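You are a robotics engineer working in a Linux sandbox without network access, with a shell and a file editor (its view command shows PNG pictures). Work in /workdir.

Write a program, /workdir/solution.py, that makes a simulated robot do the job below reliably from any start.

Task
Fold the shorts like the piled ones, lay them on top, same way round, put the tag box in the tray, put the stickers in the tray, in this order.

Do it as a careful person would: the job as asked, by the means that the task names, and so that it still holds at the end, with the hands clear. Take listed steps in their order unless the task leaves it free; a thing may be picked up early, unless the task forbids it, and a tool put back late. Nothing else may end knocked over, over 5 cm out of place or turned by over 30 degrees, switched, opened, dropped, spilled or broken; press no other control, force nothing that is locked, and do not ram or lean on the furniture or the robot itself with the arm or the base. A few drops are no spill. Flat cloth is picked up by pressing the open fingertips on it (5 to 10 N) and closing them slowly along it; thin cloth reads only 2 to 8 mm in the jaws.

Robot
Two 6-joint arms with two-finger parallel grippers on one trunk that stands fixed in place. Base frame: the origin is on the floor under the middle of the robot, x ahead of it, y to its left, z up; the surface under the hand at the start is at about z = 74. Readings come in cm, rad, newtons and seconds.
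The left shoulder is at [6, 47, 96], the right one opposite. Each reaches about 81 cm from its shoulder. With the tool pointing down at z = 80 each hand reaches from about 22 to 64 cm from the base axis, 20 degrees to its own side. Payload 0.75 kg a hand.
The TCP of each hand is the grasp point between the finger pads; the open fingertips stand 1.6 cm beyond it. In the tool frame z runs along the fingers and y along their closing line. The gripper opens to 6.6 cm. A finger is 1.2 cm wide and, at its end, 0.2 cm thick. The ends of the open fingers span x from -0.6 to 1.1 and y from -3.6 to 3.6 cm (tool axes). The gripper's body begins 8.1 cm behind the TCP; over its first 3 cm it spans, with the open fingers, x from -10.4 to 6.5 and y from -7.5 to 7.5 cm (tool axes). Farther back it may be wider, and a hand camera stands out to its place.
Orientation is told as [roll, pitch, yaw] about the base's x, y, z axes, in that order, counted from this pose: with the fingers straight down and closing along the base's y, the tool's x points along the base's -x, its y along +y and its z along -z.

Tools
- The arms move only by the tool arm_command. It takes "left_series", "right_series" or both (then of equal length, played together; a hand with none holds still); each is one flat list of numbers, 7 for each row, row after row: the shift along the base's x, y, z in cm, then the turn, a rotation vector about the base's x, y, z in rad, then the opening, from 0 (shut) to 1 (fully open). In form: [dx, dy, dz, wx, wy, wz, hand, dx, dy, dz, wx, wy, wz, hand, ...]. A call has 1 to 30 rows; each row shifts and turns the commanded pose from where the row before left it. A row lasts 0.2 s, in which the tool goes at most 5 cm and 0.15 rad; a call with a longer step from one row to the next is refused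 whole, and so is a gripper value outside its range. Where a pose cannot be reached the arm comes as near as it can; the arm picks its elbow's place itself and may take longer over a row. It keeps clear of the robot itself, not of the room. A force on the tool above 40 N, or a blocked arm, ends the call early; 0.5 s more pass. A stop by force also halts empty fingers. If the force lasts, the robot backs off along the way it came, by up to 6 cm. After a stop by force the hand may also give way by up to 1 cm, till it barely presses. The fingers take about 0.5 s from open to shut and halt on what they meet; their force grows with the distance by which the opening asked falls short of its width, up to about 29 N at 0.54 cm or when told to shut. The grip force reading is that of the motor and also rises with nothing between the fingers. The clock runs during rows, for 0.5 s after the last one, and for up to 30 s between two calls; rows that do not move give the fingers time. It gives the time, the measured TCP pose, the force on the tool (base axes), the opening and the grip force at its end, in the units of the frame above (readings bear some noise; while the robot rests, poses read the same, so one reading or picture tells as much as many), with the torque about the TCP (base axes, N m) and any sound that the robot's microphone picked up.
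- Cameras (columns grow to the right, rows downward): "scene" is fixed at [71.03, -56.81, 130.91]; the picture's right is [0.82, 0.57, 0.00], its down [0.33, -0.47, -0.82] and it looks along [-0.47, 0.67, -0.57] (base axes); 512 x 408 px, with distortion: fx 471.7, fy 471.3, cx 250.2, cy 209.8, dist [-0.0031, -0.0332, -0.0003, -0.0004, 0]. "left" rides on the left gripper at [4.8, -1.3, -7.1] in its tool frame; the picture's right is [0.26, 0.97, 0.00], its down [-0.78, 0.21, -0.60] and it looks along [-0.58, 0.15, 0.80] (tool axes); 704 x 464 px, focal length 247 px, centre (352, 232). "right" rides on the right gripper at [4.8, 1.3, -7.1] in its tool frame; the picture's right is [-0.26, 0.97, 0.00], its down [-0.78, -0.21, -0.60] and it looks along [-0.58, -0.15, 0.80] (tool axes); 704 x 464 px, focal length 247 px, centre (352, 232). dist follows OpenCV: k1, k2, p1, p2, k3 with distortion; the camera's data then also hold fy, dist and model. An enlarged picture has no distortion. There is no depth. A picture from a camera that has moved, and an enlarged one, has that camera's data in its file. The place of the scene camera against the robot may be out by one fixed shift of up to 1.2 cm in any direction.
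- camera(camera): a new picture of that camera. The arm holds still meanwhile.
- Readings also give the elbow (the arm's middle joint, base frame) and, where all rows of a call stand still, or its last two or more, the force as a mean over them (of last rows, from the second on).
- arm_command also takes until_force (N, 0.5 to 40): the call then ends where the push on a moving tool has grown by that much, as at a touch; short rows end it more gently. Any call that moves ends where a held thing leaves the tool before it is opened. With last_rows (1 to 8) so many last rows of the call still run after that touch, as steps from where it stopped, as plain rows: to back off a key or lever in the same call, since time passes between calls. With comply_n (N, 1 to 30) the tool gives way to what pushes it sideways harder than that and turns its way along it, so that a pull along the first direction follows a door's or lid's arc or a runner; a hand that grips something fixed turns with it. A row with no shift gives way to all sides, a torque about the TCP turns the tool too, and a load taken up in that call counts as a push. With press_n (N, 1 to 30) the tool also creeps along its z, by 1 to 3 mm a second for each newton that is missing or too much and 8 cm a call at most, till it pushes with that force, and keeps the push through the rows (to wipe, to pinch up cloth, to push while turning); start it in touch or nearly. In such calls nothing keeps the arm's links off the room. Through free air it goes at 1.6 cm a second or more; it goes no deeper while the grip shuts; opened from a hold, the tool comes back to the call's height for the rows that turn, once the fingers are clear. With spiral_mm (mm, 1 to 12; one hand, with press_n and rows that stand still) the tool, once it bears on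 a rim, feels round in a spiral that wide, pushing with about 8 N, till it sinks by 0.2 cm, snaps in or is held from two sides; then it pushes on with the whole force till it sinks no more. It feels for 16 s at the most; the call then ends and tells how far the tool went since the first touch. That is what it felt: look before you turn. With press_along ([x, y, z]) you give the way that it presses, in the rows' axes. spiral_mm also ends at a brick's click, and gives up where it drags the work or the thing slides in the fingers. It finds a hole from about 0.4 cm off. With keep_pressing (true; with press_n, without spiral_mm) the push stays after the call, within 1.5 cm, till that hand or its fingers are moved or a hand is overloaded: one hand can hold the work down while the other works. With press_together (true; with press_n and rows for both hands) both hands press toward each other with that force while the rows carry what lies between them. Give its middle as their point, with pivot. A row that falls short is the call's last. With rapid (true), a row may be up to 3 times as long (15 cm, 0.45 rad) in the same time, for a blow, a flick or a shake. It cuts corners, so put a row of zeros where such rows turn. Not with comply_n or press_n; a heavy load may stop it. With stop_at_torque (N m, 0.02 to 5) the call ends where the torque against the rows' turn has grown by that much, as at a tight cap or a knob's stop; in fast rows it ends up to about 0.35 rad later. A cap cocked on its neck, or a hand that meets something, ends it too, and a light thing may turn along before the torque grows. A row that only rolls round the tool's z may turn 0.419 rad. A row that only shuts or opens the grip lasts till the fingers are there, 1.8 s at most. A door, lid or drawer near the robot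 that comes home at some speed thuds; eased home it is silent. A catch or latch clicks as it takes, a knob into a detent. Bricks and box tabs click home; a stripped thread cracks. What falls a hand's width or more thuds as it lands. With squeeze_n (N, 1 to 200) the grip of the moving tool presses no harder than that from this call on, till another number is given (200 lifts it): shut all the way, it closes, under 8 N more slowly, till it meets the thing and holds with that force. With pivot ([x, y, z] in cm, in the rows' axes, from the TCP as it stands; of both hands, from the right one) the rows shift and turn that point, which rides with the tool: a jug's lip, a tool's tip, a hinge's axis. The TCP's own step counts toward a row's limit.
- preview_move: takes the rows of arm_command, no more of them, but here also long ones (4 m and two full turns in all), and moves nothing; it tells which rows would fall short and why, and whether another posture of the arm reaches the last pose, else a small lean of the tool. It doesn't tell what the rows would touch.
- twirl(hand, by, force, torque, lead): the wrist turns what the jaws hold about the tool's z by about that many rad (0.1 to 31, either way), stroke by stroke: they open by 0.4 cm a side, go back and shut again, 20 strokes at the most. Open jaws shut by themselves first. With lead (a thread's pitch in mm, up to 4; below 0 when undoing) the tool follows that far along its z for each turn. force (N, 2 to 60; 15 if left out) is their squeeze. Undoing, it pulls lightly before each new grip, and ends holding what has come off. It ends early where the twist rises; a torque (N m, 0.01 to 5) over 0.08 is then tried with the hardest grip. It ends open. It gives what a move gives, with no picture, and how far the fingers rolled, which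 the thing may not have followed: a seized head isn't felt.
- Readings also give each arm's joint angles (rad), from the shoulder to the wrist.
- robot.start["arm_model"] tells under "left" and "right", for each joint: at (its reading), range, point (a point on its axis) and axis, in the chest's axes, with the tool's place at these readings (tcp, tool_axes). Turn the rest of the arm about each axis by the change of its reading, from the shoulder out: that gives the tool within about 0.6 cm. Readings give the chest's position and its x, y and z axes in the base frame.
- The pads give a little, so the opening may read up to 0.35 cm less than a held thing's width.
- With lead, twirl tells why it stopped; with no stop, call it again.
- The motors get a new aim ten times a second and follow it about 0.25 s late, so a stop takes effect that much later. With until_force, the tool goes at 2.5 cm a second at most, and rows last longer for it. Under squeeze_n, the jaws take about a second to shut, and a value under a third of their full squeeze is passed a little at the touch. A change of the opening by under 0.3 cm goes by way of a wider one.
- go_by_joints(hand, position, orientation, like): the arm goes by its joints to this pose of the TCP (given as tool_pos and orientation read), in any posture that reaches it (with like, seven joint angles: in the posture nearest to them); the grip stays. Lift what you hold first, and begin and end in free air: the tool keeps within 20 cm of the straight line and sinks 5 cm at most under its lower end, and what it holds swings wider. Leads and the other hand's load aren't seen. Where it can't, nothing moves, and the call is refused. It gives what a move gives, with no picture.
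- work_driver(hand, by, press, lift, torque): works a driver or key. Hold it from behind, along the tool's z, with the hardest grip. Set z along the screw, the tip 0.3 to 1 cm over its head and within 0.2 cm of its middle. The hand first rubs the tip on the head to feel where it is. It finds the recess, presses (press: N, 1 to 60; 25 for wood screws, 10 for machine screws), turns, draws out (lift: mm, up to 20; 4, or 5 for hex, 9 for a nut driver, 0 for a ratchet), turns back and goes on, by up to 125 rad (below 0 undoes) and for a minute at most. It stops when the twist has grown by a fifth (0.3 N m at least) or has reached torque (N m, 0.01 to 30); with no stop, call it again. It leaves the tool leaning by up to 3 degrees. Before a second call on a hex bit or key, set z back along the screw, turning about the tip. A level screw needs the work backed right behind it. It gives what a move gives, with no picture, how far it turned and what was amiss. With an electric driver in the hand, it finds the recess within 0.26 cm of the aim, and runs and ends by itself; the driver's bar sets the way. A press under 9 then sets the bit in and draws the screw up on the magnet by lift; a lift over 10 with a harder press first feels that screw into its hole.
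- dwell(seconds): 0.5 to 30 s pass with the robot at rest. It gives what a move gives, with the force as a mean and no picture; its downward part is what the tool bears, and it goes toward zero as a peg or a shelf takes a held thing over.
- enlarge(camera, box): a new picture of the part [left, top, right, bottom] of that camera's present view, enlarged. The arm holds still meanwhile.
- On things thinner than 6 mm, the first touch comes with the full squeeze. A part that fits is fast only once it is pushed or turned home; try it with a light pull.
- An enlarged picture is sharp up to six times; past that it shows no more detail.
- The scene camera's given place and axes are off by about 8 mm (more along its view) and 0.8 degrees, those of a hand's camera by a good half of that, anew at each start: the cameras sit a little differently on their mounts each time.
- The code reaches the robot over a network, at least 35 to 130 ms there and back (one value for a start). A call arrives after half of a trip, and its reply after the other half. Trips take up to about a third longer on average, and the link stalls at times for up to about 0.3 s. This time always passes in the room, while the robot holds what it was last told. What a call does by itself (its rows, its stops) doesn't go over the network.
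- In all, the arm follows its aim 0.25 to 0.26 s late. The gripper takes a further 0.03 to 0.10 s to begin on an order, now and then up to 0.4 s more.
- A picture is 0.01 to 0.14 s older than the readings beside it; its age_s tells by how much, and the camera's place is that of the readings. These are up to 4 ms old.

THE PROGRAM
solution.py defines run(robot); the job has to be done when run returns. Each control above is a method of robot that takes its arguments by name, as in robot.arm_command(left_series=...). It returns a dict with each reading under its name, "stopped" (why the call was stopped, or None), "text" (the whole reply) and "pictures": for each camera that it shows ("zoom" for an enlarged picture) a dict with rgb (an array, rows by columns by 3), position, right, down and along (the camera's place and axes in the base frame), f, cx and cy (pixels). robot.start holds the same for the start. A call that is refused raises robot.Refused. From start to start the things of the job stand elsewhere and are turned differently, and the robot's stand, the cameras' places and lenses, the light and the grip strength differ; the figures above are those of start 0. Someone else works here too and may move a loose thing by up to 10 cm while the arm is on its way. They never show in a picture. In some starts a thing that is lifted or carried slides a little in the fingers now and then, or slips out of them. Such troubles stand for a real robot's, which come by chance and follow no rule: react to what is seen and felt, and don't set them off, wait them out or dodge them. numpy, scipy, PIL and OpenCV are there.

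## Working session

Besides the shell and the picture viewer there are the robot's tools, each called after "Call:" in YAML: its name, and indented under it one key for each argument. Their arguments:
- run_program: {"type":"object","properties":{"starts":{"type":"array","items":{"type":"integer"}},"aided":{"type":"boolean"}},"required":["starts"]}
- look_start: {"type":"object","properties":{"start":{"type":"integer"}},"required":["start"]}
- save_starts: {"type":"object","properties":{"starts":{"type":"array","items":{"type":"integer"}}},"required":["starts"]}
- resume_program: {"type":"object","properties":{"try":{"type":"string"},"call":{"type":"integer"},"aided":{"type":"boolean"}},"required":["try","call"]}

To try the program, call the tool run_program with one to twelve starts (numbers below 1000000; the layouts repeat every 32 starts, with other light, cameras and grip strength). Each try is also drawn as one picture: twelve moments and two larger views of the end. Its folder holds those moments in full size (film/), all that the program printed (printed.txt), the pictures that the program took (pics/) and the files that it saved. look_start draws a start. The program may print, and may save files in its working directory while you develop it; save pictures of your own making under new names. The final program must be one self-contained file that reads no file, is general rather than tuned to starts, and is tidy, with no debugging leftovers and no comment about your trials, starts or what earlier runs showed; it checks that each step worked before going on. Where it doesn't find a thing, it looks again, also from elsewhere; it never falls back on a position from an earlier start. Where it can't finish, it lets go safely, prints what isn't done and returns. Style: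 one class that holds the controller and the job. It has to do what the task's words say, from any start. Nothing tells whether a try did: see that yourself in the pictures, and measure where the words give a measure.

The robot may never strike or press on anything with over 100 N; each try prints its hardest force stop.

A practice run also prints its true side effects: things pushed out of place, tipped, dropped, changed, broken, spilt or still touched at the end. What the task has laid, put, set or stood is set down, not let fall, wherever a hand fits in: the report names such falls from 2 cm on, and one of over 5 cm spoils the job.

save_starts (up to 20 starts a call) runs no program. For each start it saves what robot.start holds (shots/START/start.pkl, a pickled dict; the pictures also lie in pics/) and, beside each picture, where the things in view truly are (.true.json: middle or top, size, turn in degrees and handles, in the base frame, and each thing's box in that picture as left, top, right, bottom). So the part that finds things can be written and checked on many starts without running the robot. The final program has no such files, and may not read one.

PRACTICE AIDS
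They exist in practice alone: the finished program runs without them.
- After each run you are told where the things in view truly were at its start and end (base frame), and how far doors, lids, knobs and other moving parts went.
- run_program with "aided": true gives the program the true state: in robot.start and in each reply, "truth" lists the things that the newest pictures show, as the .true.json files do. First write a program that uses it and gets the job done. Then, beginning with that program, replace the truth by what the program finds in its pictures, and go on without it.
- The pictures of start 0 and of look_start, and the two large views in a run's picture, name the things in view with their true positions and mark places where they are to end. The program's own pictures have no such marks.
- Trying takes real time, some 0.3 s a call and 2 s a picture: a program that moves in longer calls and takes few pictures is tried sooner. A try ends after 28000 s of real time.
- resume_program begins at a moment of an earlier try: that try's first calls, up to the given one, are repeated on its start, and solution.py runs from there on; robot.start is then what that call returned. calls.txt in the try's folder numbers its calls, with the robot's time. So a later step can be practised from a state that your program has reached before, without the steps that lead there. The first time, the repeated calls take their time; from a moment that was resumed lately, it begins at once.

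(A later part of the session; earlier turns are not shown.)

View /workdir/view/t.png

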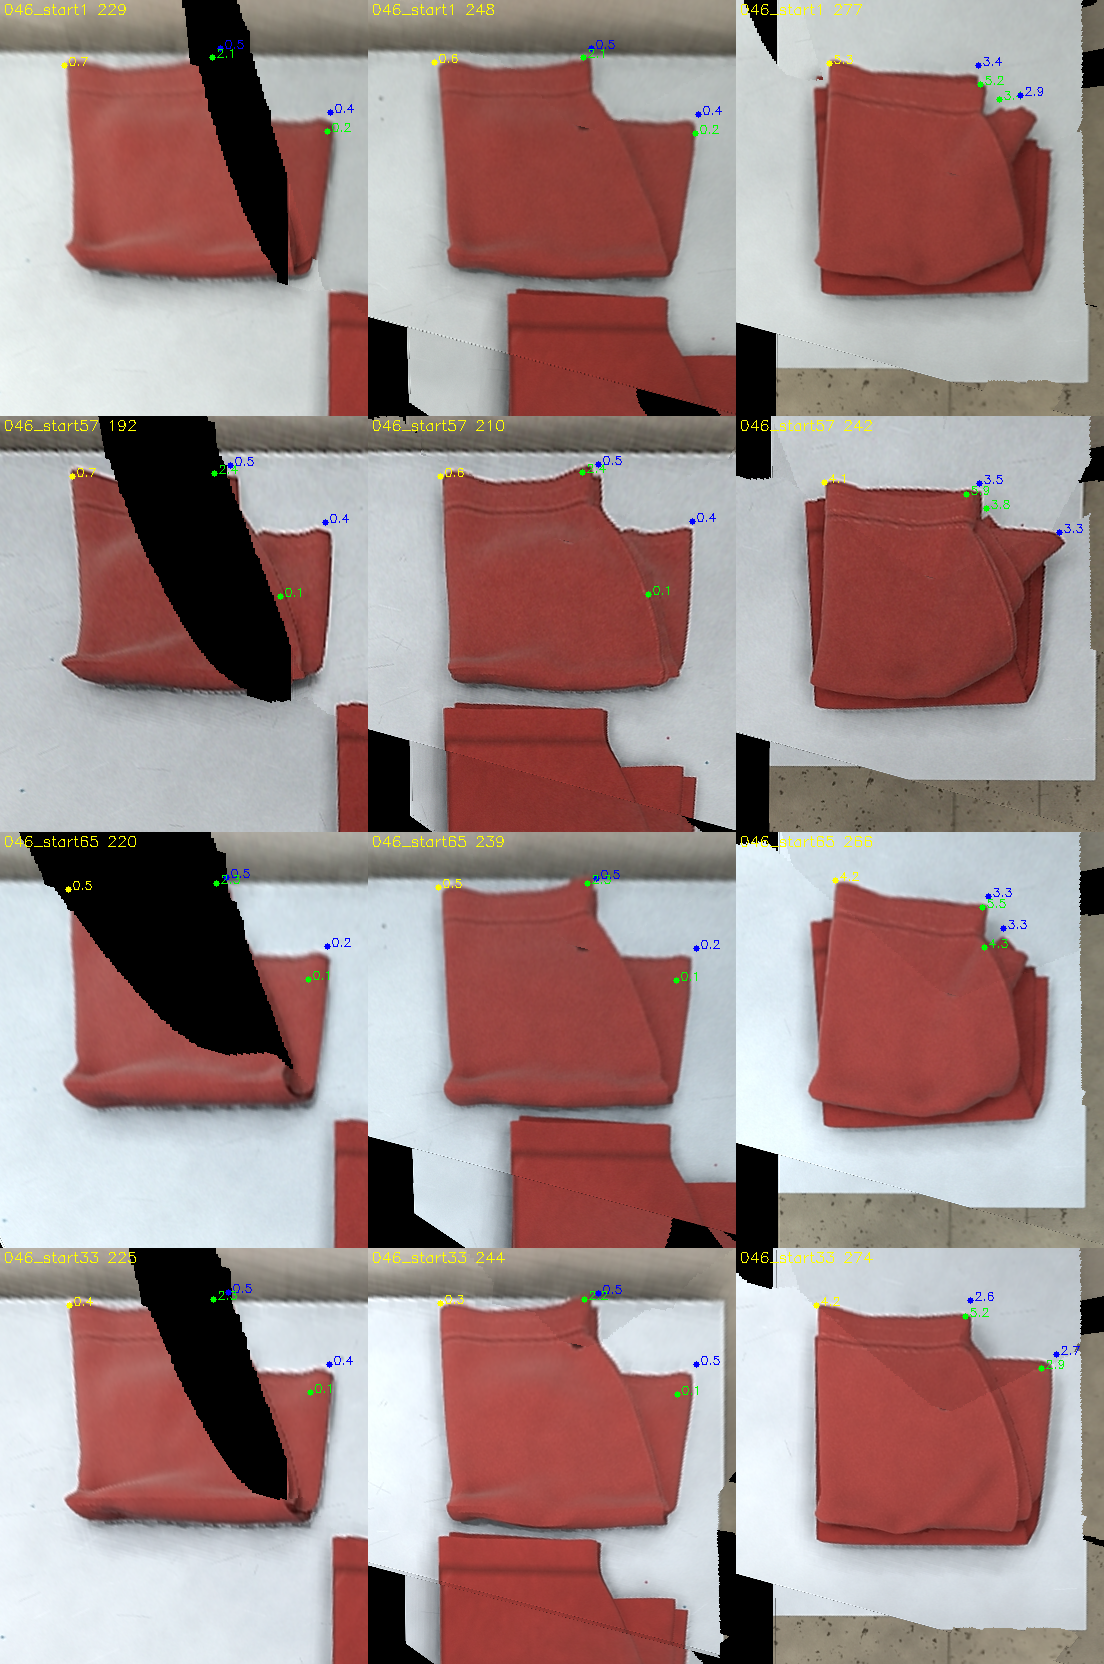

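```bash
cd /workdir && cat src/a_core.py
```

```text
"""Fold the shorts like the piled ones, stack them, then put the tag box and stickers in the tray.

Lengths are in cm and angles in degrees unless noted. Hand poses are those of the fingertips.
"""
import cv2
import numpy as np
from scipy import ndimage, optimize
from scipy.spatial import cKDTree
from scipy.spatial.transform import Rotation

HANDS = ("left", "right")
UP = np.array([0.0, 0.0, 1.0])
TIP = 1.6                       # fingertips beyond the TCP
FULL_WIDTH = 6.6                # jaws wide open
ROW_LIMITS = (4.9, 0.147)       # longest shift and turn (rad) of a row
NEAREST = 27.0                  # least x at which a low hand is clear of the robot's bench
HIDDEN, BARE, CLOTH, TRAY = range(4)  # pixel labels
CELL = 0.25                     # side of a cell of the top view
MAP_X = np.arange(0, 110, CELL)
MAP_Y = np.arange(-125, 75, CELL)
# Spread of an arm's unknown errors: six joint zeros, its base's place, its camera's turn and place.
ERROR_SPREAD = np.r_[np.radians([0.8, 0.6, 0.6, 3, 1.5, 3]), [0.5] * 3, np.radians([0.4] * 3), [0.15] * 3]
SIZES = {"tag box": (7.0, 4.5, 2.8), "stickers": (5.4, 5.4, 2.6)}
TRAY_RIM, TRAY_FLOOR = 4.0, 0.4


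def attitude(yaw=0.0, lean=0.0, bank=0.0):
    """Fingers down, closing across the direction `yaw` and leaning toward it; `bank` raises the left one."""
    return Rotation.from_euler("ZXY", [yaw, bank, -lean], degrees=True)


def pointing(turn):
    return turn.apply(-UP)


def heading(yaw):
    return np.array([np.cos(np.radians(yaw)), np.sin(np.radians(yaw))])


def bearing(vector):
    return float(np.degrees(np.arctan2(vector[1], vector[0])))


def wrap(angle, period=360):
    return (angle + period / 2) % period - period / 2


def place(pose, points):
    """Table coordinates of points given in the plane frame pose = (x, y, yaw)."""
    return np.asarray(points, float) @ np.array([heading(pose[2]), heading(pose[2] + 90)]) + pose[:2]


def relative(pose, points):
    """The inverse of place."""
    return (np.asarray(points, float) - pose[:2]) @ np.array([heading(pose[2]), heading(pose[2] + 90)]).T


def farthest(points, direction):
    return points[np.argmax(points @ direction)]


def centroid(outline):
    moments = cv2.moments(outline.astype(np.float32))
    return np.array([moments["m10"], moments["m01"]]) / moments["m00"]


def normals(outline, span=3):
    """Outward normals of a counter-clockwise outline."""
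    along = np.roll(outline, -span, 0) - np.roll(outline, span, 0)
    return along[:, ::-1] * [1, -1] / (np.linalg.norm(along, axis=1, keepdims=True) + 1e-9)


class FoldingJob:
    """The controller of both arms, the vision and the steps of the job."""

    def __init__(self, robot):
        self.robot = robot
        self.reply = robot.start
        self.table = 74.0
        self.errors = {hand: np.zeros(len(ERROR_SPREAD)) for hand in HANDS}
        self.shoulder, self.aim, self.goal, self.opening = {}, {}, {}, {}
        for hand in HANDS:
            model = robot.start["arm_model"][hand]
            joints = np.array([model["point"][i] for i in (1, 3, 5)] + [model["tcp"]])
            self.shoulder[hand] = joints[0] + robot.start["chest position"]
            self.upper_arm, self.forearm, self.wrist_length = np.linalg.norm(np.diff(joints, axis=0), axis=1)
            self.opening[hand] = min(1.0, robot.start[hand + "_gripper_width"] / FULL_WIDTH)
            self.take_up(hand)

    # ------------------------------------------------------------------ kinematics

    def posture(self, hand, tcp, turn):
        """The places of the elbow and the wrist for a pose of the TCP."""
        wrist = tcp - self.wrist_length * pointing(turn)
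        span = wrist - self.shoulder[hand]
        length = np.linalg.norm(span)
        cosine = (self.upper_arm ** 2 + length ** 2 - self.forearm ** 2) / (2 * self.upper_arm * length)
        rise = np.arcsin(span[2] / length) + np.arccos(min(cosine, 1.0))
        upper = np.r_[heading(bearing(span)) * np.cos(rise), np.sin(rise)]
        return self.shoulder[hand] + self.upper_arm * upper, wrist

    def reaches(self, hand, tip, turn):
        """Whether the pose leaves the shoulder, elbow and wrist joints some room."""
        high = tip[2] > self.table + 30
        tcp, turn = self.corrected(hand, tip - TIP * pointing(turn), turn, -1)
        elbow, wrist = self.posture(hand, tcp, turn)
        return (np.linalg.norm(wrist - self.shoulder[hand]) < self.upper_arm + self.forearm - (2.5 if high else 0.8)
                and elbow[2] - self.shoulder[hand][2] > self.upper_arm * np.sin(0.21)
                and (wrist - elbow) @ pointing(turn) > self.forearm * np.cos(2.1))

    def outward(self, hand, point):
        return bearing(np.asarray(point[:2]) - self.shoulder[hand][:2])

    def distance(self, hand, point):
        return np.linalg.norm(np.asarray(point[:2]) - self.shoulder[hand][:2])

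    def tilts(self, hand, point):
        """Ever larger turns that lean the fingers away from the shoulder."""
        axis = np.r_[heading(self.outward(hand, point) - 90), 0]
        return (Rotation.from_rotvec(np.radians(lean) * axis) for lean in range(75))

    def leaned(self, hand, tip, turn):
        """The attitude, leaned as far as reaching the place needs."""
        for tilt in self.tilts(hand, tip):
            if self.reaches(hand, tip, tilt * turn):
                return tilt * turn
        raise RuntimeError(f"the {hand} hand cannot reach {np.round(tip)}")

    def level_pose(self, hand, tip, yaw, least=0, bank=0):
        """The yaw nearest to a given one, and the least lean, to press on a place with both fingertips."""
        outward = self.outward(hand, tip)
        sign = 1 if abs(wrap(yaw - outward)) < 90 else -1
        for turned in yaw + np.linspace(0, wrap(outward - yaw, 180), 16):
            for lean in range(least, 48):
                if self.reaches(hand, tip - 0.8 * UP, attitude(turned, sign * lean, bank)):
                    return turned, sign * lean
        raise RuntimeError(f"the {hand} hand cannot press at {np.round(tip)}")

    def can_press(self, hand, xy):
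        yaw = self.outward(hand, xy)
        return any(self.reaches(hand, np.r_[xy, self.table], attitude(yaw, lean)) for lean in range(45))

    def spot(self, hand, xy, height, yaw, least=0):
        tip = np.r_[xy, self.table + height]
        return tip, attitude(*self.level_pose(hand, tip, yaw, least))

    def sensitivity(self, hand, tcp, turn, point, camera=False):
        """How each of the arm's errors turns (rows 0-2) and shifts (rows 3-5) a point of the hand."""
        elbow, wrist = self.posture(hand, tcp, turn)
        shoulder, fingers = self.shoulder[hand], pointing(turn)
        across = np.r_[heading(bearing(wrist - shoulder) + 90), 0]
        forearm = (wrist - elbow) / np.linalg.norm(wrist - elbow)
        bend = np.cross(forearm, fingers)
        axes = np.array([UP, across, across, forearm, bend / np.linalg.norm(bend), fingers])
        matrix = np.zeros((6, len(ERROR_SPREAD)))
        matrix[:3, :6] = axes.T
        matrix[3:, :6] = np.cross(axes, point - np.array([shoulder, shoulder, elbow, wrist, wrist, wrist])).T
        matrix[3:, 6:9] = np.eye(3)
        if camera:
            matrix[:3, 9:12] = matrix[3:, 12:] = turn.as_matrix()
        return matrix

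    def corrected(self, hand, tcp, turn, sign=1):
        """The true pose for a pose as the arm reads it; with sign -1 the other way round."""
        error = sign * self.sensitivity(hand, tcp, turn, tcp) @ self.errors[hand]
        return tcp + error[3:], Rotation.from_rotvec(error[:3]) * turn

    def reading(self, hand):
        return (np.array(self.reply[hand + "_tool_pos"], float),
                Rotation.from_euler("xyz", self.reply[hand + "_orientation"]))

    def pose(self, hand):
        tcp, turn = self.corrected(hand, *self.reading(hand))
        return tcp + TIP * pointing(turn), turn

    def width(self, hand):
        return self.reply[hand + "_gripper_width"]

    # ------------------------------------------------------------------ motion

    def take_up(self, hand):
        """Go on from where the hand has got to."""
        self.aim[hand] = self.reading(hand)
        self.goal[hand] = self.pose(hand)

    def rows(self, hand, waypoints, step=4.0, opening=None):
        """Rows (tip, attitude, opening) from the present goal through waypoints (tip, attitude)."""
        track = []
        for (start, start_turn), (end, end_turn) in zip([self.goal[hand], *waypoints], waypoints):
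            swing = (end_turn * start_turn.inv()).as_rotvec()
            count = int(max(np.linalg.norm(end - start) / step, np.linalg.norm(swing) / 0.12)) + 1
            for part in np.arange(1, count + 1) / count:
                tip = start + (end - start) * part
                track.append((tip, self.leaned(hand, tip, Rotation.from_rotvec(swing * part) * start_turn),
                              self.opening[hand] if opening is None else opening))
        return track

    def step_to(self, hand, tip, turn):
        """The pose to command for a true pose, and the shift and turn from the present command."""
        aim = self.corrected(hand, tip - TIP * pointing(turn), turn, -1)
        return aim, np.r_[aim[0] - self.aim[hand][0], (aim[1] * self.aim[hand][1].inv()).as_rotvec()]

    def play(self, tracks, **options):
        """Send the rows of one or both hands; False if they did not all run."""
        series = {hand + "_series": [] for hand in tracks}
        total = 0
        for index in range(max(len(track) for track in tracks.values())):
            steps = {}
            for hand, track in tracks.items():
                tip, turn, self.opening[hand] = track[min(index, len(track) - 1)]
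                self.goal[hand] = tip, turn
                self.aim[hand], steps[hand] = self.step_to(hand, tip, turn)
            parts = int(np.max(np.linalg.norm(np.reshape([*steps.values()], (-1, 2, 3)), axis=2) / ROW_LIMITS)) + 1
            total += parts
            for hand, step in steps.items():
                series[hand + "_series"] += np.r_[step / parts, self.opening[hand]].tolist() * parts
        for first in range(0, total, 30):
            self.reply = self.robot.arm_command(
                **{name: numbers[7 * first:7 * (first + 30)] for name, numbers in series.items()}, **options)
            if self.reply["stopped"] or "out of reach" in self.reply["text"]:
                for hand in tracks:
                    self.take_up(hand)
                return False
        if "press_n" in options:
            for hand in tracks:
                self.aim[hand][0][2] = self.reading(hand)[0][2]
                self.goal[hand] = np.r_[self.goal[hand][0][:2], self.pose(hand)[0][2]], self.goal[hand][1]
        return True

    def possible(self, hand, tip, turn):
        """Whether the robot would take up the pose, its own body considered."""
        row = np.r_[self.step_to(hand, tip, self.leaned(hand, tip, turn))[1], self.opening[hand]].tolist()
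        return "fall short" not in self.robot.preview_move(**{hand + "_series": row})["text"]

    def move(self, hand, *waypoints, step=4.0, opening=None, **options):
        return self.play({hand: self.rows(hand, waypoints, step, opening)}, **options)

    def hold(self, hands, count, opening=None, **options):
        """Rows that stand still, to press or to work the fingers."""
        return self.play({hand: [(*self.goal[hand], self.opening[hand] if opening is None else opening)] * count
                          for hand in hands}, **options)

    def settle(self, *hands):
        """Steer out what the soft joints have fallen short by."""
        for _ in range(3):
            off = []
            for hand in hands:
                (tip, turn), (goal_tip, goal_turn) = self.pose(hand), self.goal[hand]
                shift = np.clip(tip - goal_tip, -2, 2)
                swing = np.clip((turn * goal_turn.inv()).as_rotvec(), -0.07, 0.07)
                if np.linalg.norm(shift) > 0.35 or np.linalg.norm(swing) > 0.03:
                    aim, aim_turn = self.aim[hand]
                    self.aim[hand] = aim + 0.8 * shift, Rotation.from_rotvec(0.6 * swing) * aim_turn
                    off.append(hand)
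            if not off:
                return
            self.hold(off, 1)

    def travel(self, hand, tip, turn, opening=None):
        """Go through free air, passing well above everything on the table."""
        start, start_turn = self.goal[hand]
        clear = self.table + 13
        waypoints = [(np.r_[start[:2], clear], start_turn)] if start[2] < clear else []
        if tip[2] < clear:
            waypoints.append((np.r_[tip[:2], clear], turn))
        if not self.move(hand, *waypoints, (tip, turn), opening=opening):
            self.move(hand, (np.r_[tip[:2], max(tip[2], clear)], turn), (tip, turn), opening=opening)

    def press(self, hands, force):
        """Press the fingertips down until they sink no more."""
        for count in (10, 5, 5, 5, 5, 5):
            before = [self.pose(hand)[0][2] for hand in hands]
            self.hold(hands, count, press_n=force, press_along=[0, 0, -1])
            if all(z - self.pose(hand)[0][2] < 0.1 for hand, z in zip(hands, before)):
                return

    def touch_down(self, spots, opening, force):
        """Set the open fingertips of each hand on its spot (tip, attitude) and press."""
        for hand, (tip, turn) in spots.items():
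            self.travel(hand, tip + 2 * UP, turn, opening)
        self.settle(*spots)
        self.press(list(spots), force)

    def gripping(self, *hands):
        return all(self.opening[hand] == 0 and self.width(hand) > 0.1 for hand in hands)

    def pinch(self, spots, opening, force):
        """Gather the cloth under each hand between its fingers; a hand that misses tries again."""
        for extra in (0, 1, 2):
            self.touch_down(spots, min(1, opening + 0.15 * extra), force + extra)
            for _ in range(3):
                closing = {hand: [(*self.goal[hand], self.opening[hand] * part) for part in (0.75, 0.5, 0.25, 0, 0)]
                           for hand in spots}
                if self.play(closing, press_n=force + extra, press_along=[0, 0, -1]):
                    break
                self.opening.update({hand: np.clip(self.width(hand) / FULL_WIDTH, 0, 1) for hand in spots})
                self.press(list(spots), force + extra)
            self.hold(spots, 2, opening=0)
            spots = {hand: spot for hand, spot in spots.items() if not self.gripping(hand)}
            if not spots:
                return
            self.let_go(spots)
        raise RuntimeError("the fingers got no hold of the cloth")

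    def let_go(self, hands, opening=0.6, back=3.0):
        """Open, draw back along the fingers and rise."""
        self.hold(hands, 2, opening=opening)
        tracks = {}
        for hand in hands:
            tip, turn = self.goal[hand]
            free = tip - back * pointing(turn)
            tracks[hand] = self.rows(hand, [(free, turn), (free + 7 * UP, turn)], step=2)
        self.play(tracks)
```

```bash
cd /workdir && cat src/d_fold.py src/c_survey.py
```

```text
    # ------------------------------------------------------------------ folding

    def observe(self, point, height):
        """Look at a point of the shorts' frame for their outline, where it lies free on the table."""
        centre = place(self.lie, point)
        outline = self.cloth_near(self.watch(centre), height, centre)
        free = (np.abs(relative(self.pile, outline)) > self.pile_size / 2 + 2.5).any(1)
        if self.lie[0] < self.first_lie[0] - 1:
            free &= outline[:, 0] > self.first_lie[0] + 2
        if free.sum() < 100:
            raise RuntimeError("the shorts are not in sight")
        return outline[free]

    def shove(self, way, turn, force):
        """Take the pressing right hand, and the cloth under it, a given way over the table."""
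        wanted = self.pose("right")[0][:2] + way
        for _ in range(3):
            lacking = np.r_[wanted - self.pose("right")[0][:2], 0]
            if np.linalg.norm(lacking) < 0.3:
                return
            self.move("right", (self.goal["right"][0] + lacking, turn), step=1.5, press_n=force, press_along=[0, 0, -1])

    def slide(self, target, point, height, force=4, lead=0.0):
        """Press on a point of the shorts' frame and draw them whole to a pose, turning `lead` beyond it."""
        ends = [np.r_[place(frame, point), self.table + height] for frame in (self.lie, target)]
        outward = self.outward("right", max(ends, key=lambda tip: self.distance("right", tip)))
        yaws = outward + np.array([-0.5, 0.5]) * wrap(target[2] + lead - self.lie[2])
        lean = max(self.level_pose("right", tip, yaw)[1] for tip, yaw in zip(ends, yaws))
        self.touch_down({"right": (ends[0], attitude(yaws[0], lean))}, 1, force)
        self.shove((ends[1] - ends[0])[:2], attitude(yaws[1], lean), force)
        self.let_go(["right"], 1, back=0)
        self.lie = target

    def turn_over(self, corner, yaw, end, crease, arc):
        """Pinch a corner, carry it over a crease of that direction and lay it down; False if it slipped."""
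        start = np.r_[corner, self.table + 0.5]
        yaw, lean = self.level_pose("right", start, yaw)
        self.pinch({"right": (start, attitude(yaw, lean))}, 0.65, 6)
        start, turn = self.goal["right"]
        end, end_turn = self.spot("right", end, 2, 2 * crease - yaw)
        swing = (end_turn * turn.inv()).as_rotvec()
        way = [(start + (end - start) * (1 - np.cos(angle)) / 2 + np.array(arc) * np.sin(angle),
                Rotation.from_rotvec(swing * angle / np.pi) * turn) for angle in np.linspace(0, np.pi, 21)[1:]]
        self.move("right", *way, step=3)
        self.settle("right")
        return self.gripping("right")

    def stroke(self, way, rise=0.0):
        """Half open the right hand and lay the pinched cloth flat with the trailing finger."""
        self.hold(["right"], 2, opening=0.5)
        tip, turn = self.goal["right"]
        self.move("right", (tip + np.r_[way, rise], turn), step=1)

    def bring_waist_near(self, corner):
        """Slide the flat shorts toward the robot till the right hand reaches that corner."""
        target = self.lie.copy()
        while self.distance("right", place(target, corner)) > 70.5:
            target[0] -= 0.5
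        if target[0] < self.lie[0] - 0.6:
            self.slide(target, [0.56 * self.length, 0], 0.4)
        self.lie = self.register(self.shape, self.observe([0.6 * self.length, 0], 0.5), self.lie)[0]

    def find_right_half(self):
        """Follow the shorts by their lower half; gives the outline in their frame."""
        outline = self.observe([0.55 * self.length, -5], 0.5)
        own = relative(self.lie, outline)
        lower = (own[:, 1] < -8) & ((own[:, 0] < self.length - 8) | (own[:, 1] > 5 - self.waist_width))
        self.lie = self.register(self.shape, outline[lower], self.lie)[0]
        return relative(self.lie, outline)

    def fold_waist(self):
        """Lay the left end of the waistband on the right one."""
        corner = [self.length - 2.5, self.waist_width - 1.2]
        for _ in range(3):
            self.bring_waist_near(corner)
            end = place(self.lie, [self.length - 0.5, 1.9 - self.waist_width])
            self.turn_over(place(self.lie, corner), self.lie[2] + 25, end, self.lie[2], (-2, 0, 14))
            self.let_go(["right"])
            own = self.find_right_half()
            self.loose_corner = farthest(own, [0, 1])
            if own[own[:, 0] > self.length - 4, 1].max() < 5:
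                return
        raise RuntimeError("the waistband did not stay folded")

    def make_room_for_leg(self):
        """Draw the hem back onto the table and away from the pile, keeping the loose corner in reach."""
        for lacking in np.linspace(0, 1, 9):
            target = np.r_[max(self.first_lie[0] + 2 - 4 * lacking, NEAREST), self.first_lie[1] + 5 - 2.5 * lacking, 0]
            if self.distance("right", place(target, self.loose_corner)) < 72:
                break
        self.slide(target, [0.6 * self.length, -7], 1)
        self.loose_corner = farthest(self.find_right_half(), [0, 1])

    def find_half(self):
        """Follow the shorts once folded lengthwise; gives how far their outline sticks out."""
        outline = self.observe(centroid(self.half_shape), 1.2)
        self.lie, misses = self.register(self.half_shape, outline, self.lie)
        return misses.max()

    def fold_leg(self):
        """Lay the left leg on the right one."""
        self.make_room_for_leg()
        end_edge = bearing([self.length, self.hem_width - self.waist_width])
        for _ in range(3):
            edge = bearing([self.length, -self.waist_width] - self.loose_corner)
            corner = place(self.lie, place(np.r_[self.loose_corner, edge], [0.8, -1.2]))
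            if self.turn_over(corner, 15, place(self.lie, [1.2, -self.hem_width - 1.2]),
                              self.lie[2] + (edge + end_edge) / 2, (0, 0, 14)):
                self.stroke(2.8 * heading(self.lie[2] - 120))
            self.let_go(["right"], 0.5)
            if self.find_half() < 4:
                return
            self.loose_corner = farthest(self.find_right_half(), [0, 1])
            if self.loose_corner[1] < 8:
                break
        raise RuntimeError("the legs do not lie on each other")

    def tuck_points(self):
        """Where the hands take the cross fold, which leaves the top as long as the pile."""
        line = self.length - self.pile_size[0] + 0.35 - 0.05 * np.clip(self.lie[1], -10, 5)
        edge = self.half_shape[np.abs(self.half_shape[:, 0] - line) < 1, 1].min()
        return [line, -5], [line, edge + 5]

    def bring_between_hands(self):
        """Slide the half-folded shorts to where both hands reach the cross fold."""
        target = np.r_[self.first_lie[0] + 2, min(self.first_lie[1] + self.hem_width - 2, 5), 0]
        while self.distance("left", place(target, self.tuck_points()[0])) > 69:
            target[0] -= 0.5
        for _ in range(3):
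            self.slide(target, centroid(self.half_shape) + [1.2, 0], 1)
            self.find_half()
            if max(map(self.distance, HANDS, place(self.lie, self.tuck_points()))) < 71.5:
                return
        raise RuntimeError("the shorts did not come within reach of both hands")

    def carry_fold(self, spots, *way):
        """Take both hands from their spots through steps (ahead, up); False if one lost the cloth."""
        shifts = [np.r_[ahead * heading(self.lie[2]), up] for ahead, up in way]
        self.play({hand: [(tip + shift, self.leaned(hand, tip + shift, turn), 0) for shift in shifts]
                   for hand, (tip, turn) in spots.items()})
        return self.gripping(*HANDS)

    def tuck_legs(self):
        """Lift the shorts by the cross fold till the legs hang, then lay the top down over them."""
        for _ in range(3):
            self.bring_between_hands()
            spots = {hand: self.spot(hand, place(self.lie, point), 1, self.lie[2] + yaw, 20)
                     for hand, point, yaw in zip(HANDS, self.tuck_points(), (-90, 90))}
            self.pinch(spots, 1, 8)
            end = max(self.first_lie[0], NEAREST) + 1 - spots["left"][0][0]
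            top = end + 29
            while top > end + 22 and self.distance("left", spots["left"][0] + [top, 0, 0]) > 74:
                top -= 0.5
            way = np.vstack([np.linspace((0, 0), (top, 25), 18)[1:], np.linspace((top, 25), (top - 3, 18.5), 5)[1:],
                             np.linspace((top - 3, 18.5), (end, 1.5), 19)[1:]])
            if self.carry_fold(spots, *way[:4]):
                break
            self.carry_fold(spots, *way[2::-1])
            self.let_go(HANDS, 0.7)
            self.park("left")
            self.find_half()
        else:
            raise RuntimeError("the cross fold slipped from the fingers")
        if not self.carry_fold(spots, *way[4:]):
            self.carry_fold(spots, way[-1])
        self.let_go(HANDS, 0.7)
        self.park("left")
        middle = (spots["left"][0] + spots["right"][0])[:2] / 2
        self.lie = np.r_[middle + (end + self.pile_size[0] / 2) * heading(self.lie[2]), self.lie[2]]
        self.measure_packet()

    def measure_packet(self):
        """The folded shorts' frame is the one in which the pile's outline fits theirs."""
        outline = self.observe([0, 0], 1.5)
        self.lie = self.register(self.pile_shape, outline, self.boxed(outline)[0])[0]
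        self.packet_shape = relative(self.lie, outline)
        if np.abs(np.ptp(self.packet_shape, axis=0) - self.pile_size).max() > 6:
            raise RuntimeError("the shorts did not fold to the size of the piled ones")

    def balance_point(self):
        """The point of the packet at which a pull does not turn it."""
        return centroid(self.packet_shape) + [-0.5, 0.6]

    def shift_packet(self, target):
        """Slide the packet to a pose, pressing as near to its middle as the hand reaches."""
        middle = self.balance_point()
        lever = max(0, *(self.distance("right", place(pose, middle)) - 71.5 for pose in (self.lie, target)))
        lag = 0.08 * lever ** 2 * np.clip(relative(self.lie, target[:2])[1] / 30, -1, 1)
        self.slide(target, middle - lever * heading(self.outward("right", target) - target[2]), 1.2, min(6 + lever, 12), lag)
        self.lie = self.register(self.packet_shape, self.observe([0, 0], 1.5), target)[0]

    def spread_points(self):
        """A place on the waistband beyond the legs, and one on the legs beside the top."""
        return place(self.lie, [self.packet_shape.max(0) - [4.4, 3.2],
                                farthest(self.packet_shape, [0.5, -1]) + [-3.5, 3.5]])

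    def spread_packet(self, by):
        """Hold the waistband down and slide the legs away from it, so that the cross fold turns."""
        points = self.spread_points()
        for hand, point in zip(HANDS, points):
            self.touch_down({hand: self.spot(hand, point, 1, self.outward(hand, point))}, 0.3, 4)
        self.shove(by * heading(bearing(points[1] - points[0])), self.goal["right"][1], 4)
        self.let_go(HANDS, 0.3, back=0)
        self.park("left")
        self.measure_packet()

    def square_packet(self):
        """Draw legs that lie turned inward out again, till the packet is as wide as half the shorts."""
        near_left = [max(self.first_lie[0], NEAREST - 2) - 1.5, min(self.first_lie[1] + self.hem_width - 0.5, 5)]
        for _ in range(3):
            lacking = self.hem_width - np.ptp(self.packet_shape[:, 1])
            if lacking < 0.3:
                return
            if all(map(self.can_press, HANDS, self.spread_points())):
                self.spread_packet(min(lacking + 0.7, 3))
            else:
                self.shift_packet(np.r_[near_left + self.pile_size * [0.5, -0.5], 0])

    # ------------------------------------------------------------------ survey

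    def park(self, hand):
        side = 1 if hand == "left" else -1
        self.travel(hand, np.array([32, 40 * side, self.table + 36]), attitude())

    def survey(self):
        """Calibrate both arms on the flat shorts, then measure the shorts and the pile."""
        views = [self.snap(hand, self.robot.start["pictures"][hand]) for hand in HANDS]
        self.park("left")
        for y in (-25, -55, 0):
            views += self.look("right", (30, y), 44)
            found = self.outlines(self.top_view(views[-2:], 0.5))
            if found:
                break
        else:
            raise RuntimeError("no shorts were found")
        corner = np.array([found[0][:, 0].min(), (found[0][:, 1].min() + found[0][:, 1].max()) / 2])
        stations = {"right": ((12, 12, 22, 0), (30, 0, 22, 0), (24, 0, 36, -80), (24, -20, 36, 70), (8, -24, 44, 0)),
                    "left": ((4, 30, 40, 0), (20, 26, 32, -85), (8, 26, 20, -30))}
        seen = {hand: [view for ahead, aside, height, yaw in places
                       for view in self.look(hand, corner + [ahead, aside], height, yaw)]
                for hand, places in stations.items()}
        self.park("left")
        for hand in HANDS:
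            self.find_mount(hand, views + seen[hand])
        self.calibrate(views + seen["right"] + seen["left"])
        self.measure_shorts(self.cloth_near(views[2:] + seen["right"], 0.5, found[0].mean(0)))
        self.measure_pile(seen["right"][-2:])

    def measure_shorts(self, outline):
        """Their frame starts between the hems and runs along the middle seam to the waist."""
        hull = cv2.convexHull(outline.astype(np.float32))
        depth = np.array([cv2.pointPolygonTest(hull, tuple(point), True) for point in outline])
        outline, depth = np.roll(outline, -depth.argmax(), 0), np.roll(depth, -depth.argmax())
        pose = np.r_[outline[0], bearing(outline[0] - outline[depth > 0.3 * depth[0]].mean(0))]
        pose = (pose + self.register((relative(pose, outline) * [1, -1])[::-1], outline, pose)[0]) / 2
        pose[:2] = place(pose, [np.percentile(relative(pose, outline)[:, 0], 8), 0])
        self.lie, self.shape = pose, relative(pose, outline)
        self.first_lie = pose.copy()
        self.length = np.percentile(self.shape[:, 0], 94)
        self.hem_width = np.ptp(self.shape[:, 1]) / 2
        self.waist_width = np.ptp(self.shape[self.shape[:, 0] > self.length - 2, 1]) / 2
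        side = self.shape[:np.argmax((self.shape[:, 1] > 0) & (self.shape[:, 0] > self.length - 3))]
        self.half_shape = np.vstack([side, np.linspace(side[-1], side[0], 100)[1:-1]])

    def measure_pile(self, overview):
        """Its outline by sight, its height by a light touch."""
        middle = place(self.lie, self.shape.mean(0))
        found = [line for line in self.outlines(self.top_view(overview, 2))
                 if np.linalg.norm(line.mean(0) - middle) > 25]
        centre = found[0].mean(0) if found else middle + [0, -1.5 * self.hem_width]
        views = overview + self.watch(centre)
        centre = self.cloth_near(views, 2, centre).mean(0)
        if np.linalg.norm(centre - middle) < 25:
            raise RuntimeError("the pile was not found")
        self.touch_down({"right": self.spot("right", centre, 5, self.outward("right", centre))}, 1, 3)
        self.pile_height = self.pose("right")[0][2] - self.table
        self.let_go(["right"], 1)
        outline = self.cloth_near(views, self.pile_height - 0.5, centre)
        self.pile, self.pile_size = self.boxed(outline)
        self.pile_shape = relative(self.pile, outline)

    @staticmethod
    def boxed(outline):
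        """The pose and size of the rectangle round an outline, squared to its near, left and far sides."""
        yaw = wrap(cv2.minAreaRect(outline.astype(np.float32))[2], 90)
        facing = wrap(np.degrees(np.arctan2(*normals(outline, 6).T[::-1])) - yaw)
        square = (np.abs(wrap(facing, 90)) < 15) & (np.abs(facing + 90) > 45)
        yaw += wrap(facing[square], 90).sum() / (square.sum() + 1)
        own = relative(np.array([0, 0, yaw]), outline)
        return np.r_[place(np.array([0, 0, yaw]), (own.min(0) + own.max(0)) / 2), yaw], np.ptp(own, axis=0)
```

```bash
cd /workdir && for k in 57 33 1; do echo == $k; awk '/===== bring_behind_pile/{f=1} f' runs/046_start$k/log.txt | cut -c1-170 | head -24; done; python3 dstat.py 046 046; cat dstat.py | head -40
```

```text
== 57
[216] ===== bring_behind_pile 320.4
[216] draw [-11.3   1.7] -67.79 35
[217]   . r tip [ 69.2 -75.1  76.2] goal [ 68.4 -75.1  77.2] F [-7.8, 3.4, 11.9] w 5.88  
[218]   . r tip [ 68.8 -75.   76. ] goal [ 68.4 -75.1  77.2] F [15.9, -4.5, 3.7] w 5.8  
[219]   . r tip [ 68.1 -74.7  75.9] goal [ 68.4 -75.1  77.2] F [12.5, -3.9, -0.5] w 5.85  
[220]   . r tip [ 67.8 -75.3  76.3] goal [ 68.4 -75.1  77.2] F [-3.9, 2.1, -0.3] w 5.9  
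[221]   . r tip [ 68.5 -75.5  76. ] goal [ 68.4 -75.1  76. ] F [-9.7, 3.1, 8.9] w 5.88 8 
[222]   . r tip [ 68.5 -75.5  75.8] goal [ 68.4 -75.1  75.8] F [0.9, 0.5, 6.5] w 5.88 8 
[223]   . r tip [ 68.6 -75.5  75.7] goal [ 68.4 -75.1  75.7] F [-1.2, 1.2, 8.7] w 5.88 8 
[224]   . r tip [ 68.7 -75.5  75.5] goal [ 68.7 -75.5  75.5] F [-4.8, 1.2, 1.8] w 2.94 8 stopped in row 2 (right hand): the held thing left the tool; the commanded pose i
[224] STOP stopped in row 2 (right hand): the held thing left the tool; the commanded pose is now the measured one stopped in row 2 (right hand): the held thing left the 
[225]   . r tip [ 69.2 -75.7  75.3] goal [ 68.7 -75.5  75.3] F [-6.0, 1.3, 8.6] w 2.94 8 
[226]   . r tip [ 69.3 -75.8  75.3] goal [ 68.7 -75.5  75.3] F [-10.7, 3.5, 11.8] w 2.96 8 
[227]   . r tip [ 69.6 -75.9  75.6] goal [ 68.7 -75.5  75.6] F [3.8, -1.6, 11.5] w 0.94 8 
[228]   . r tip [ 69.6 -75.9  75.6] goal [ 68.7 -75.5  75.6] F [3.2, -1.2, 10.8] w 0.94  
[229]   . r tip [ 68.9 -75.8  81.5] goal [ 68.7 -75.9  84.1] F [-9.8, 2.0, -1.1] w 0.73  
[230]   . r tip [ 68.6 -75.9  81.4] goal [ 68.7 -75.9  84.1] F [8.8, -2.3, -6.2] w 0.73  
[231]   . r tip [ 68.8 -75.9  82.8] goal [ 68.7 -75.9  84.1] F [10.2, -3.0, -5.3] w 0.73  
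[232]   . r tip [ 68.9 -75.9  84.1] goal [ 68.7 -75.9  84.1] F [19.2, -4.1, -6.2] w 0.73  
[233]   . r tip [ 41.1 -75.4  81.6] goal [ 40.7 -75.7  79.3] F [8.2, -2.6, -4.2] w 0.73  
[234]   . r tip [ 41.1 -75.8  81.1] goal [ 40.7 -75.7  79.3] F [1.1, 0.2, 1.8] w 0.73  
[235]   . r tip [ 40.7 -75.7  79.7] goal [ 40.7 -75.7  79.3] F [-2.0, 1.9, 4.4] w 0.73  
[236]   . r tip [ 40.7 -75.7  79.5] goal [ 40.7 -75.7  79.3] F [0.0, 1.7, 5.8] w 0.73  
[237]   . r tip [ 40.3 -75.8  79.1] goal [ 40.7 -75.7  79.3] F [-2.5, 1.4, 2.4] w 3.33  
== 33
[250] ===== bring_behind_pile 376.8
[250] draw [-11.5   1.8] -59.81 43
[251]   . r tip [ 70.3 -76.4  76.6] goal [ 69.5 -76.8  77.2] F [-7.7, 3.3, 13.8] w 5.88  
[252]   . r tip [ 70.3 -76.5  76.4] goal [ 69.5 -76.8  77.2] F [14.6, -3.6, 6.6] w 5.82  
[253]   . r tip [ 69.6 -76.4  76.3] goal [ 69.5 -76.8  77.2] F [14.6, -3.8, 3.0] w 5.82  
[254]   . r tip [ 69.3 -76.4  76.3] goal [ 69.5 -76.8  77.2] F [5.9, -0.4, 1.8] w 5.82  
[255]   . r tip [ 69.5 -76.6  76.3] goal [ 69.5 -76.8  76.3] F [-4.9, 4.3, 10.3] w 5.85 8 
[256]   . r tip [ 69.3 -77.2  75.6] goal [ 69.3 -77.2  75.6] F [-2.9, 2.3, 1.5] w 1.72 8 stopped in row 3 (right hand): the held thing left the tool; the commanded pose i
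[256] STOP stopped in row 3 (right hand): the held thing left the tool; the commanded pose is now the measured one stopped in row 3 (right hand): the held thing left the 
[257]   . r tip [ 69.9 -77.4  75.4] goal [ 69.3 -77.2  75.4] F [-5.6, 1.4, 8.9] w 1.48 8 
[258]   . r tip [ 70.1 -77.3  75.3] goal [ 69.3 -77.2  75.3] F [-7.0, 4.5, 10.3] w 1.66 8 
[259]   . r tip [ 70.3 -77.2  75.4] goal [ 69.3 -77.2  75.4] F [-5.9, 3.4, 10.7] w 0.83 8 
[260]   . r tip [ 70.3 -77.2  75.4] goal [ 69.3 -77.2  75.4] F [-5.5, 2.7, 11.3] w 0.83  
[261]   . r tip [ 69.7 -77.1  81.2] goal [ 69.5 -77.2  83.8] F [8.0, -1.9, -1.8] w 0.78  
[262]   . r tip [ 69.3 -77.1  81.2] goal [ 69.5 -77.2  83.8] F [17.4, -5.2, -8.1] w 0.78  
[263]   . r tip [ 69.3 -77.1  82.4] goal [ 69.5 -77.2  83.8] F [5.7, -1.0, -7.3] w 0.78  
[264]   . r tip [ 69.5 -77.1  83.6] goal [ 69.5 -77.2  83.8] F [6.6, -1.5, -6.7] w 0.78  
[265]   . r tip [ 42.5 -76.4  81.4] goal [ 41.8 -76.4  79. ] F [7.4, -2.9, -6.1] w 0.75  
[266]   . r tip [ 42.4 -76.4  80.9] goal [ 41.8 -76.4  79. ] F [3.8, 0.2, 2.2] w 0.75  
[267]   . r tip [ 42.  -76.4  79.6] goal [ 41.8 -76.4  79. ] F [0.4, 1.2, 3.9] w 0.78  
[268]   . r tip [ 41.8 -76.4  79.2] goal [ 41.8 -76.4  79. ] F [-1.7, 2.9, 5.8] w 0.81  
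[269]   . r tip [ 41.5 -76.6  79. ] goal [ 41.8 -76.4  79. ] F [0.5, 0.9, 4.1] w 3.3  
[270]   . r tip [ 38.1 -76.6  78.7] goal [ 38.3 -76.3  79.3] F [6.2, -2.6, 0.3] w 3.33  
[271]   . r tip [ 37.6 -76.8  78.7] goal [ 38.3 -76.3  79.3] F [2.6, -0.8, 1.9] w 5.3  
== 1
[254] ===== bring_behind_pile 396.3
[254] draw [-11.3  -1.4] -52.83 39
[255]   . r tip [ 70.5 -71.6  75.8] goal [ 69.9 -71.5  77.2] F [-8.7, 3.2, 7.4] w 5.88  
[256]   . r tip [ 70.1 -71.5  75.7] goal [ 69.9 -71.5  77.2] F [15.5, -3.5, 0.5] w 5.88  
[257]   . r tip [ 69.6 -71.3  75.9] goal [ 69.9 -71.5  77.2] F [16.2, -3.7, -3.7] w 5.88  
[258]   . r tip [ 69.3 -71.3  76. ] goal [ 69.9 -71.5  77.2] F [3.0, -0.4, -4.1] w 5.91  
[259]   . r tip [ 70.  -71.7  75.7] goal [ 69.9 -71.5  75.7] F [-10.3, 3.3, 7.7] w 5.88 8 
[260]   . r tip [ 70.1 -71.8  75.5] goal [ 69.9 -71.5  75.5] F [-7.7, 2.1, 9.9] w 5.88 8 
[261]   . r tip [ 70.3 -71.9  75.5] goal [ 69.9 -71.5  75.5] F [-9.8, 3.3, 10.8] w 5.88 8 
[262]   . r tip [ 70.7 -71.6  75.5] goal [ 69.9 -71.5  75.5] F [-8.4, 2.6, 11.4] w 0.9 8 
[263]   . r tip [ 70.7 -71.6  75.5] goal [ 69.9 -71.5  75.5] F [-0.8, 1.3, 9.3] w 0.9  
[264]   . r tip [ 69.6 -72.1  81.1] goal [ 69.8 -71.9  83.9] F [9.4, -1.2, -1.9] w 0.78  
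[265]   . r tip [ 69.4 -72.1  81.7] goal [ 69.8 -71.9  83.9] F [-2.0, 1.8, -3.1] w 0.78  
[266]   . r tip [ 69.8 -71.9  82.8] goal [ 69.8 -71.9  83.9] F [20.2, -2.9, -5.5] w 0.78  
[267]   . r tip [ 69.8 -71.8  83.6] goal [ 69.8 -71.9  83.9] F [16.3, -2.7, -6.1] w 0.78  
[268]   . r tip [ 42.6 -78.8  81.3] goal [ 41.8 -79.2  79.1] F [7.4, -2.9, -4.3] w 0.78  
[269]   . r tip [ 42.5 -79.1  80.8] goal [ 41.8 -79.2  79.1] F [2.0, 0.4, 2.1] w 0.78  
[270]   . r tip [ 41.9 -79.2  79.6] goal [ 41.8 -79.2  79.1] F [3.1, 1.5, 3.8] w 0.81  
[271]   . r tip [ 41.8 -79.2  79.3] goal [ 41.8 -79.2  79.1] F [1.3, 1.7, 6.6] w 0.84  
[272]   . r tip [ 41.4 -79.5  79.1] goal [ 41.8 -79.2  79.1] F [-0.4, 2.1, 4.5] w 3.33  
[273]   . r tip [ 37.9 -79.2  78.8] goal [ 38.3 -79.2  79.4] F [6.1, -2.3, -1.6] w 3.33  
[274]   . r tip [ 37.6 -79.4  78.7] goal [ 38.3 -79.2  79.4] F [3.1, -1.4, -0.6] w 5.24  
[275]   . r tip [ 36.8 -77.4  87.3] goal [ 37.9 -77.3  88.7] F [1.7, -0.2, -5.6] w 5.24  
[276]   . r tip [ 49.6 -67.1 107.3] goal [ 50.6 -66.7 107.9] F [-8.0, 4.3, -3.6] w 0.0  
046_start1 ['[-11.3  -1.4] -52.83 39'] shift [1.8 0.8] yaw 0.7 size [27.5 32.9] -> [24.4 25.4]
046_start122 ['[-11.8   2.1] -80.4 36'] shift [-0.   0.2] yaw 2.0 size [28.3 31.3] -> [28.  29.6]
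046_start17 ['[-11.7  -1.2] -73.44 32'] shift [ 0.8 -1.6] yaw -8.3 size [27.5 33. ] -> [29.5 32.3]
046_start25 ['[-11.6  -1.3] -65.1 36'] shift [-0.4 -0.3] yaw -0.5 size [27.8 31.8] -> [26.5 30.3]
046_start26 ['[-11.9  -1.1] -79.45 40'] shift [-0.2 -0. ] yaw -1.9 size [28.3 30. ] -> [27.8 27. ]
046_start33 ['[-11.5   1.8] -59.81 43'] shift [ 1.6 -0.1] yaw 1.5 size [28.2 32.1] -> [27.5 30. ]
046_start49 ['[-11.9   2. ] -77.63 33'] shift [-0.5 -1.2] yaw -6.2 size [28.1 32.4] -> [29.6 31.4]
046_start57 ['[-11.3   1.7] -67.79 35'] shift [ 0.5 -0.9] yaw -2.6 size [26.5 31.5] -> [24.7 30.8]
046_start58 ['[-11.9  -1.4] -91.75 28'] shift [-0.9 -0.8] yaw -3.2 size [27.7 28.6] -> [27.5 29. ]
046_start65 ['[-11.3  -1.1] -66.83 37'] shift [1.7 0.7] yaw -2.1 size [27.8 32.2] -> [26.8 24.3]
046_start81 ['[-11.9  -1.2] -85.1 16'] shift [-0.2 -0.3] yaw -0.7 size [28.5 33.2] -> [28.1 30.4]
046_start89 ['[-11.9  -1.2] -78.17 28'] shift [-0.2 -0.9] yaw -2.4 size [28.8 32.2] -> [27.4 30.7]
# dstat.py BASE RUN... : rigid fit of the drawn packet against its wanted seat
from off import *
import re
np.set_printoptions(precision=1)
def marks(d): return {m[1]:int(m[0]) for m in re.findall(r'\[(\d+)\] ===== (\S+)',open(d+'/log.txt').read())}
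def pts(d,step,fr):
    t=[shortsT(v) for v in pickle.load(open(d+'/views.pkl','rb')) if v['n']<=marks(d)[step] and shortsT(v)][-1]
    c=relative(fr,np.array(t['own_corners']+[t['neck']]+t['corners'])[:,:2])
    return np.array([c[1],c[2],c[4],farthest(c,heading(135)),farthest(c,heading(-135))])
for d in sorted(sum([glob.glob(f'runs/{r}*') for r in sys.argv[2:]],[])):
    if 'draw_onto_pile' not in marks(d): continue
    b0=d if 'bring_behind_pile' in marks(d) else 'runs/'+sys.argv[1]+d[8:]
    j=loadrun(b0[5:],marks(b0)['bring_behind_pile']);L=open(d+'/log.txt').read()
    a=pts(b0,'bring_behind_pile',j.lie);b=pts(d,'draw_onto_pile',j.pile);A=a-a.mean(0);B=b-b.mean(0)
    yaw=np.degrees(np.arctan2((A[:,0]*B[:,1]-A[:,1]*B[:,0]).sum(),(A*B).sum()))
    print(d[5:],re.findall(r'draw (\[.*)',L),'shift',(b-a).mean(0),'yaw',round(yaw,1),'size',np.ptp(a,axis=0),'->',np.ptp(b,axis=0))
```

```bash
cd /workdir && grep -n "T \[" runs/046_start57/log.txt | cut -c1-200; grep "=====" runs/046_start57/log.txt
```

```text
1:[0] T [[30.0, 3.7, 74.6], [30.0, -59.7, 74.6], [78.0, -47.8, 74.7], [77.9, -8.5, 75.1]] [78.0, -28.0, 74.2] 75.8
46:[62] T [[24.0, 5.0, 73.5], [24.0, -60.0, 70.5], [68.9, -47.7, 74.5], [70.2, -11.0, 75.0]] [69.0, -29.1, 74.2] 75.8
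65:[83] T [[47.3, -5.6, 74.4], [23.8, -59.2, 70.4], [69.7, -49.4, 74.4], [70.1, -46.5, 76.0]] [70.5, -29.7, 74.3] 76.7
80:[99] T [[54.3, -1.0, 74.3], [31.0, -55.0, 74.4], [78.4, -44.1, 74.4], [78.8, -41.1, 76.0]] [79.1, -24.3, 74.2] 76.7
97:[119] T [[33.0, -56.6, 76.3], [30.7, -59.5, 74.2], [77.2, -44.5, 74.4], [76.3, -42.6, 76.4]] [75.6, -24.8, 74.7] 76.8
112:[135] T [[35.2, -28.2, 76.3], [32.7, -31.1, 74.2], [79.4, -19.8, 74.4], [78.8, -17.8, 76.4]] [79.7, 0.0, 74.6] 76.7
138:[156] T [[39.6, -23.9, 74.1], [48.3, -30.2, 74.4], [56.1, -18.6, 74.5], [55.2, -16.5, 76.4]] [55.9, 1.1, 74.6] 78.0
157:[176] T [[77.7, -54.3, 74.1], [86.9, -59.9, 74.4], [94.0, -48.0, 74.5], [93.0, -46.0, 76.4]] [92.6, -28.3, 74.7] 78.0
183:[210] T [[78.0, -87.0, 74.1], [87.1, -92.6, 74.4], [94.2, -80.8, 74.5], [93.2, -78.8, 76.4]] [92.7, -61.1, 74.6] 78.0
216:[242] T [[60.0, -84.3, 77.8], [56.9, -93.4, 77.3], [63.1, -83.4, 77.5], [61.7, -81.8, 79.9]] [63.2, -64.0, 78.1] 82.8
224:[252] T [[60.0, -84.3, 77.8], [56.9, -93.4, 77.3], [63.1, -83.4, 77.5], [61.7, -81.8, 79.9]] [63.2, -64.0, 78.1] 82.8
[53] ===== survey 66.2
[89] ===== fold_waist 120.1
[125] ===== fold_leg 177.8
[162] ===== tuck_legs 243.4
[162] ===== square_packet 243.4
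[216] ===== bring_behind_pile 320.4
[248] ===== draw_onto_pile 372.2
[253] ===== show 382.6
```

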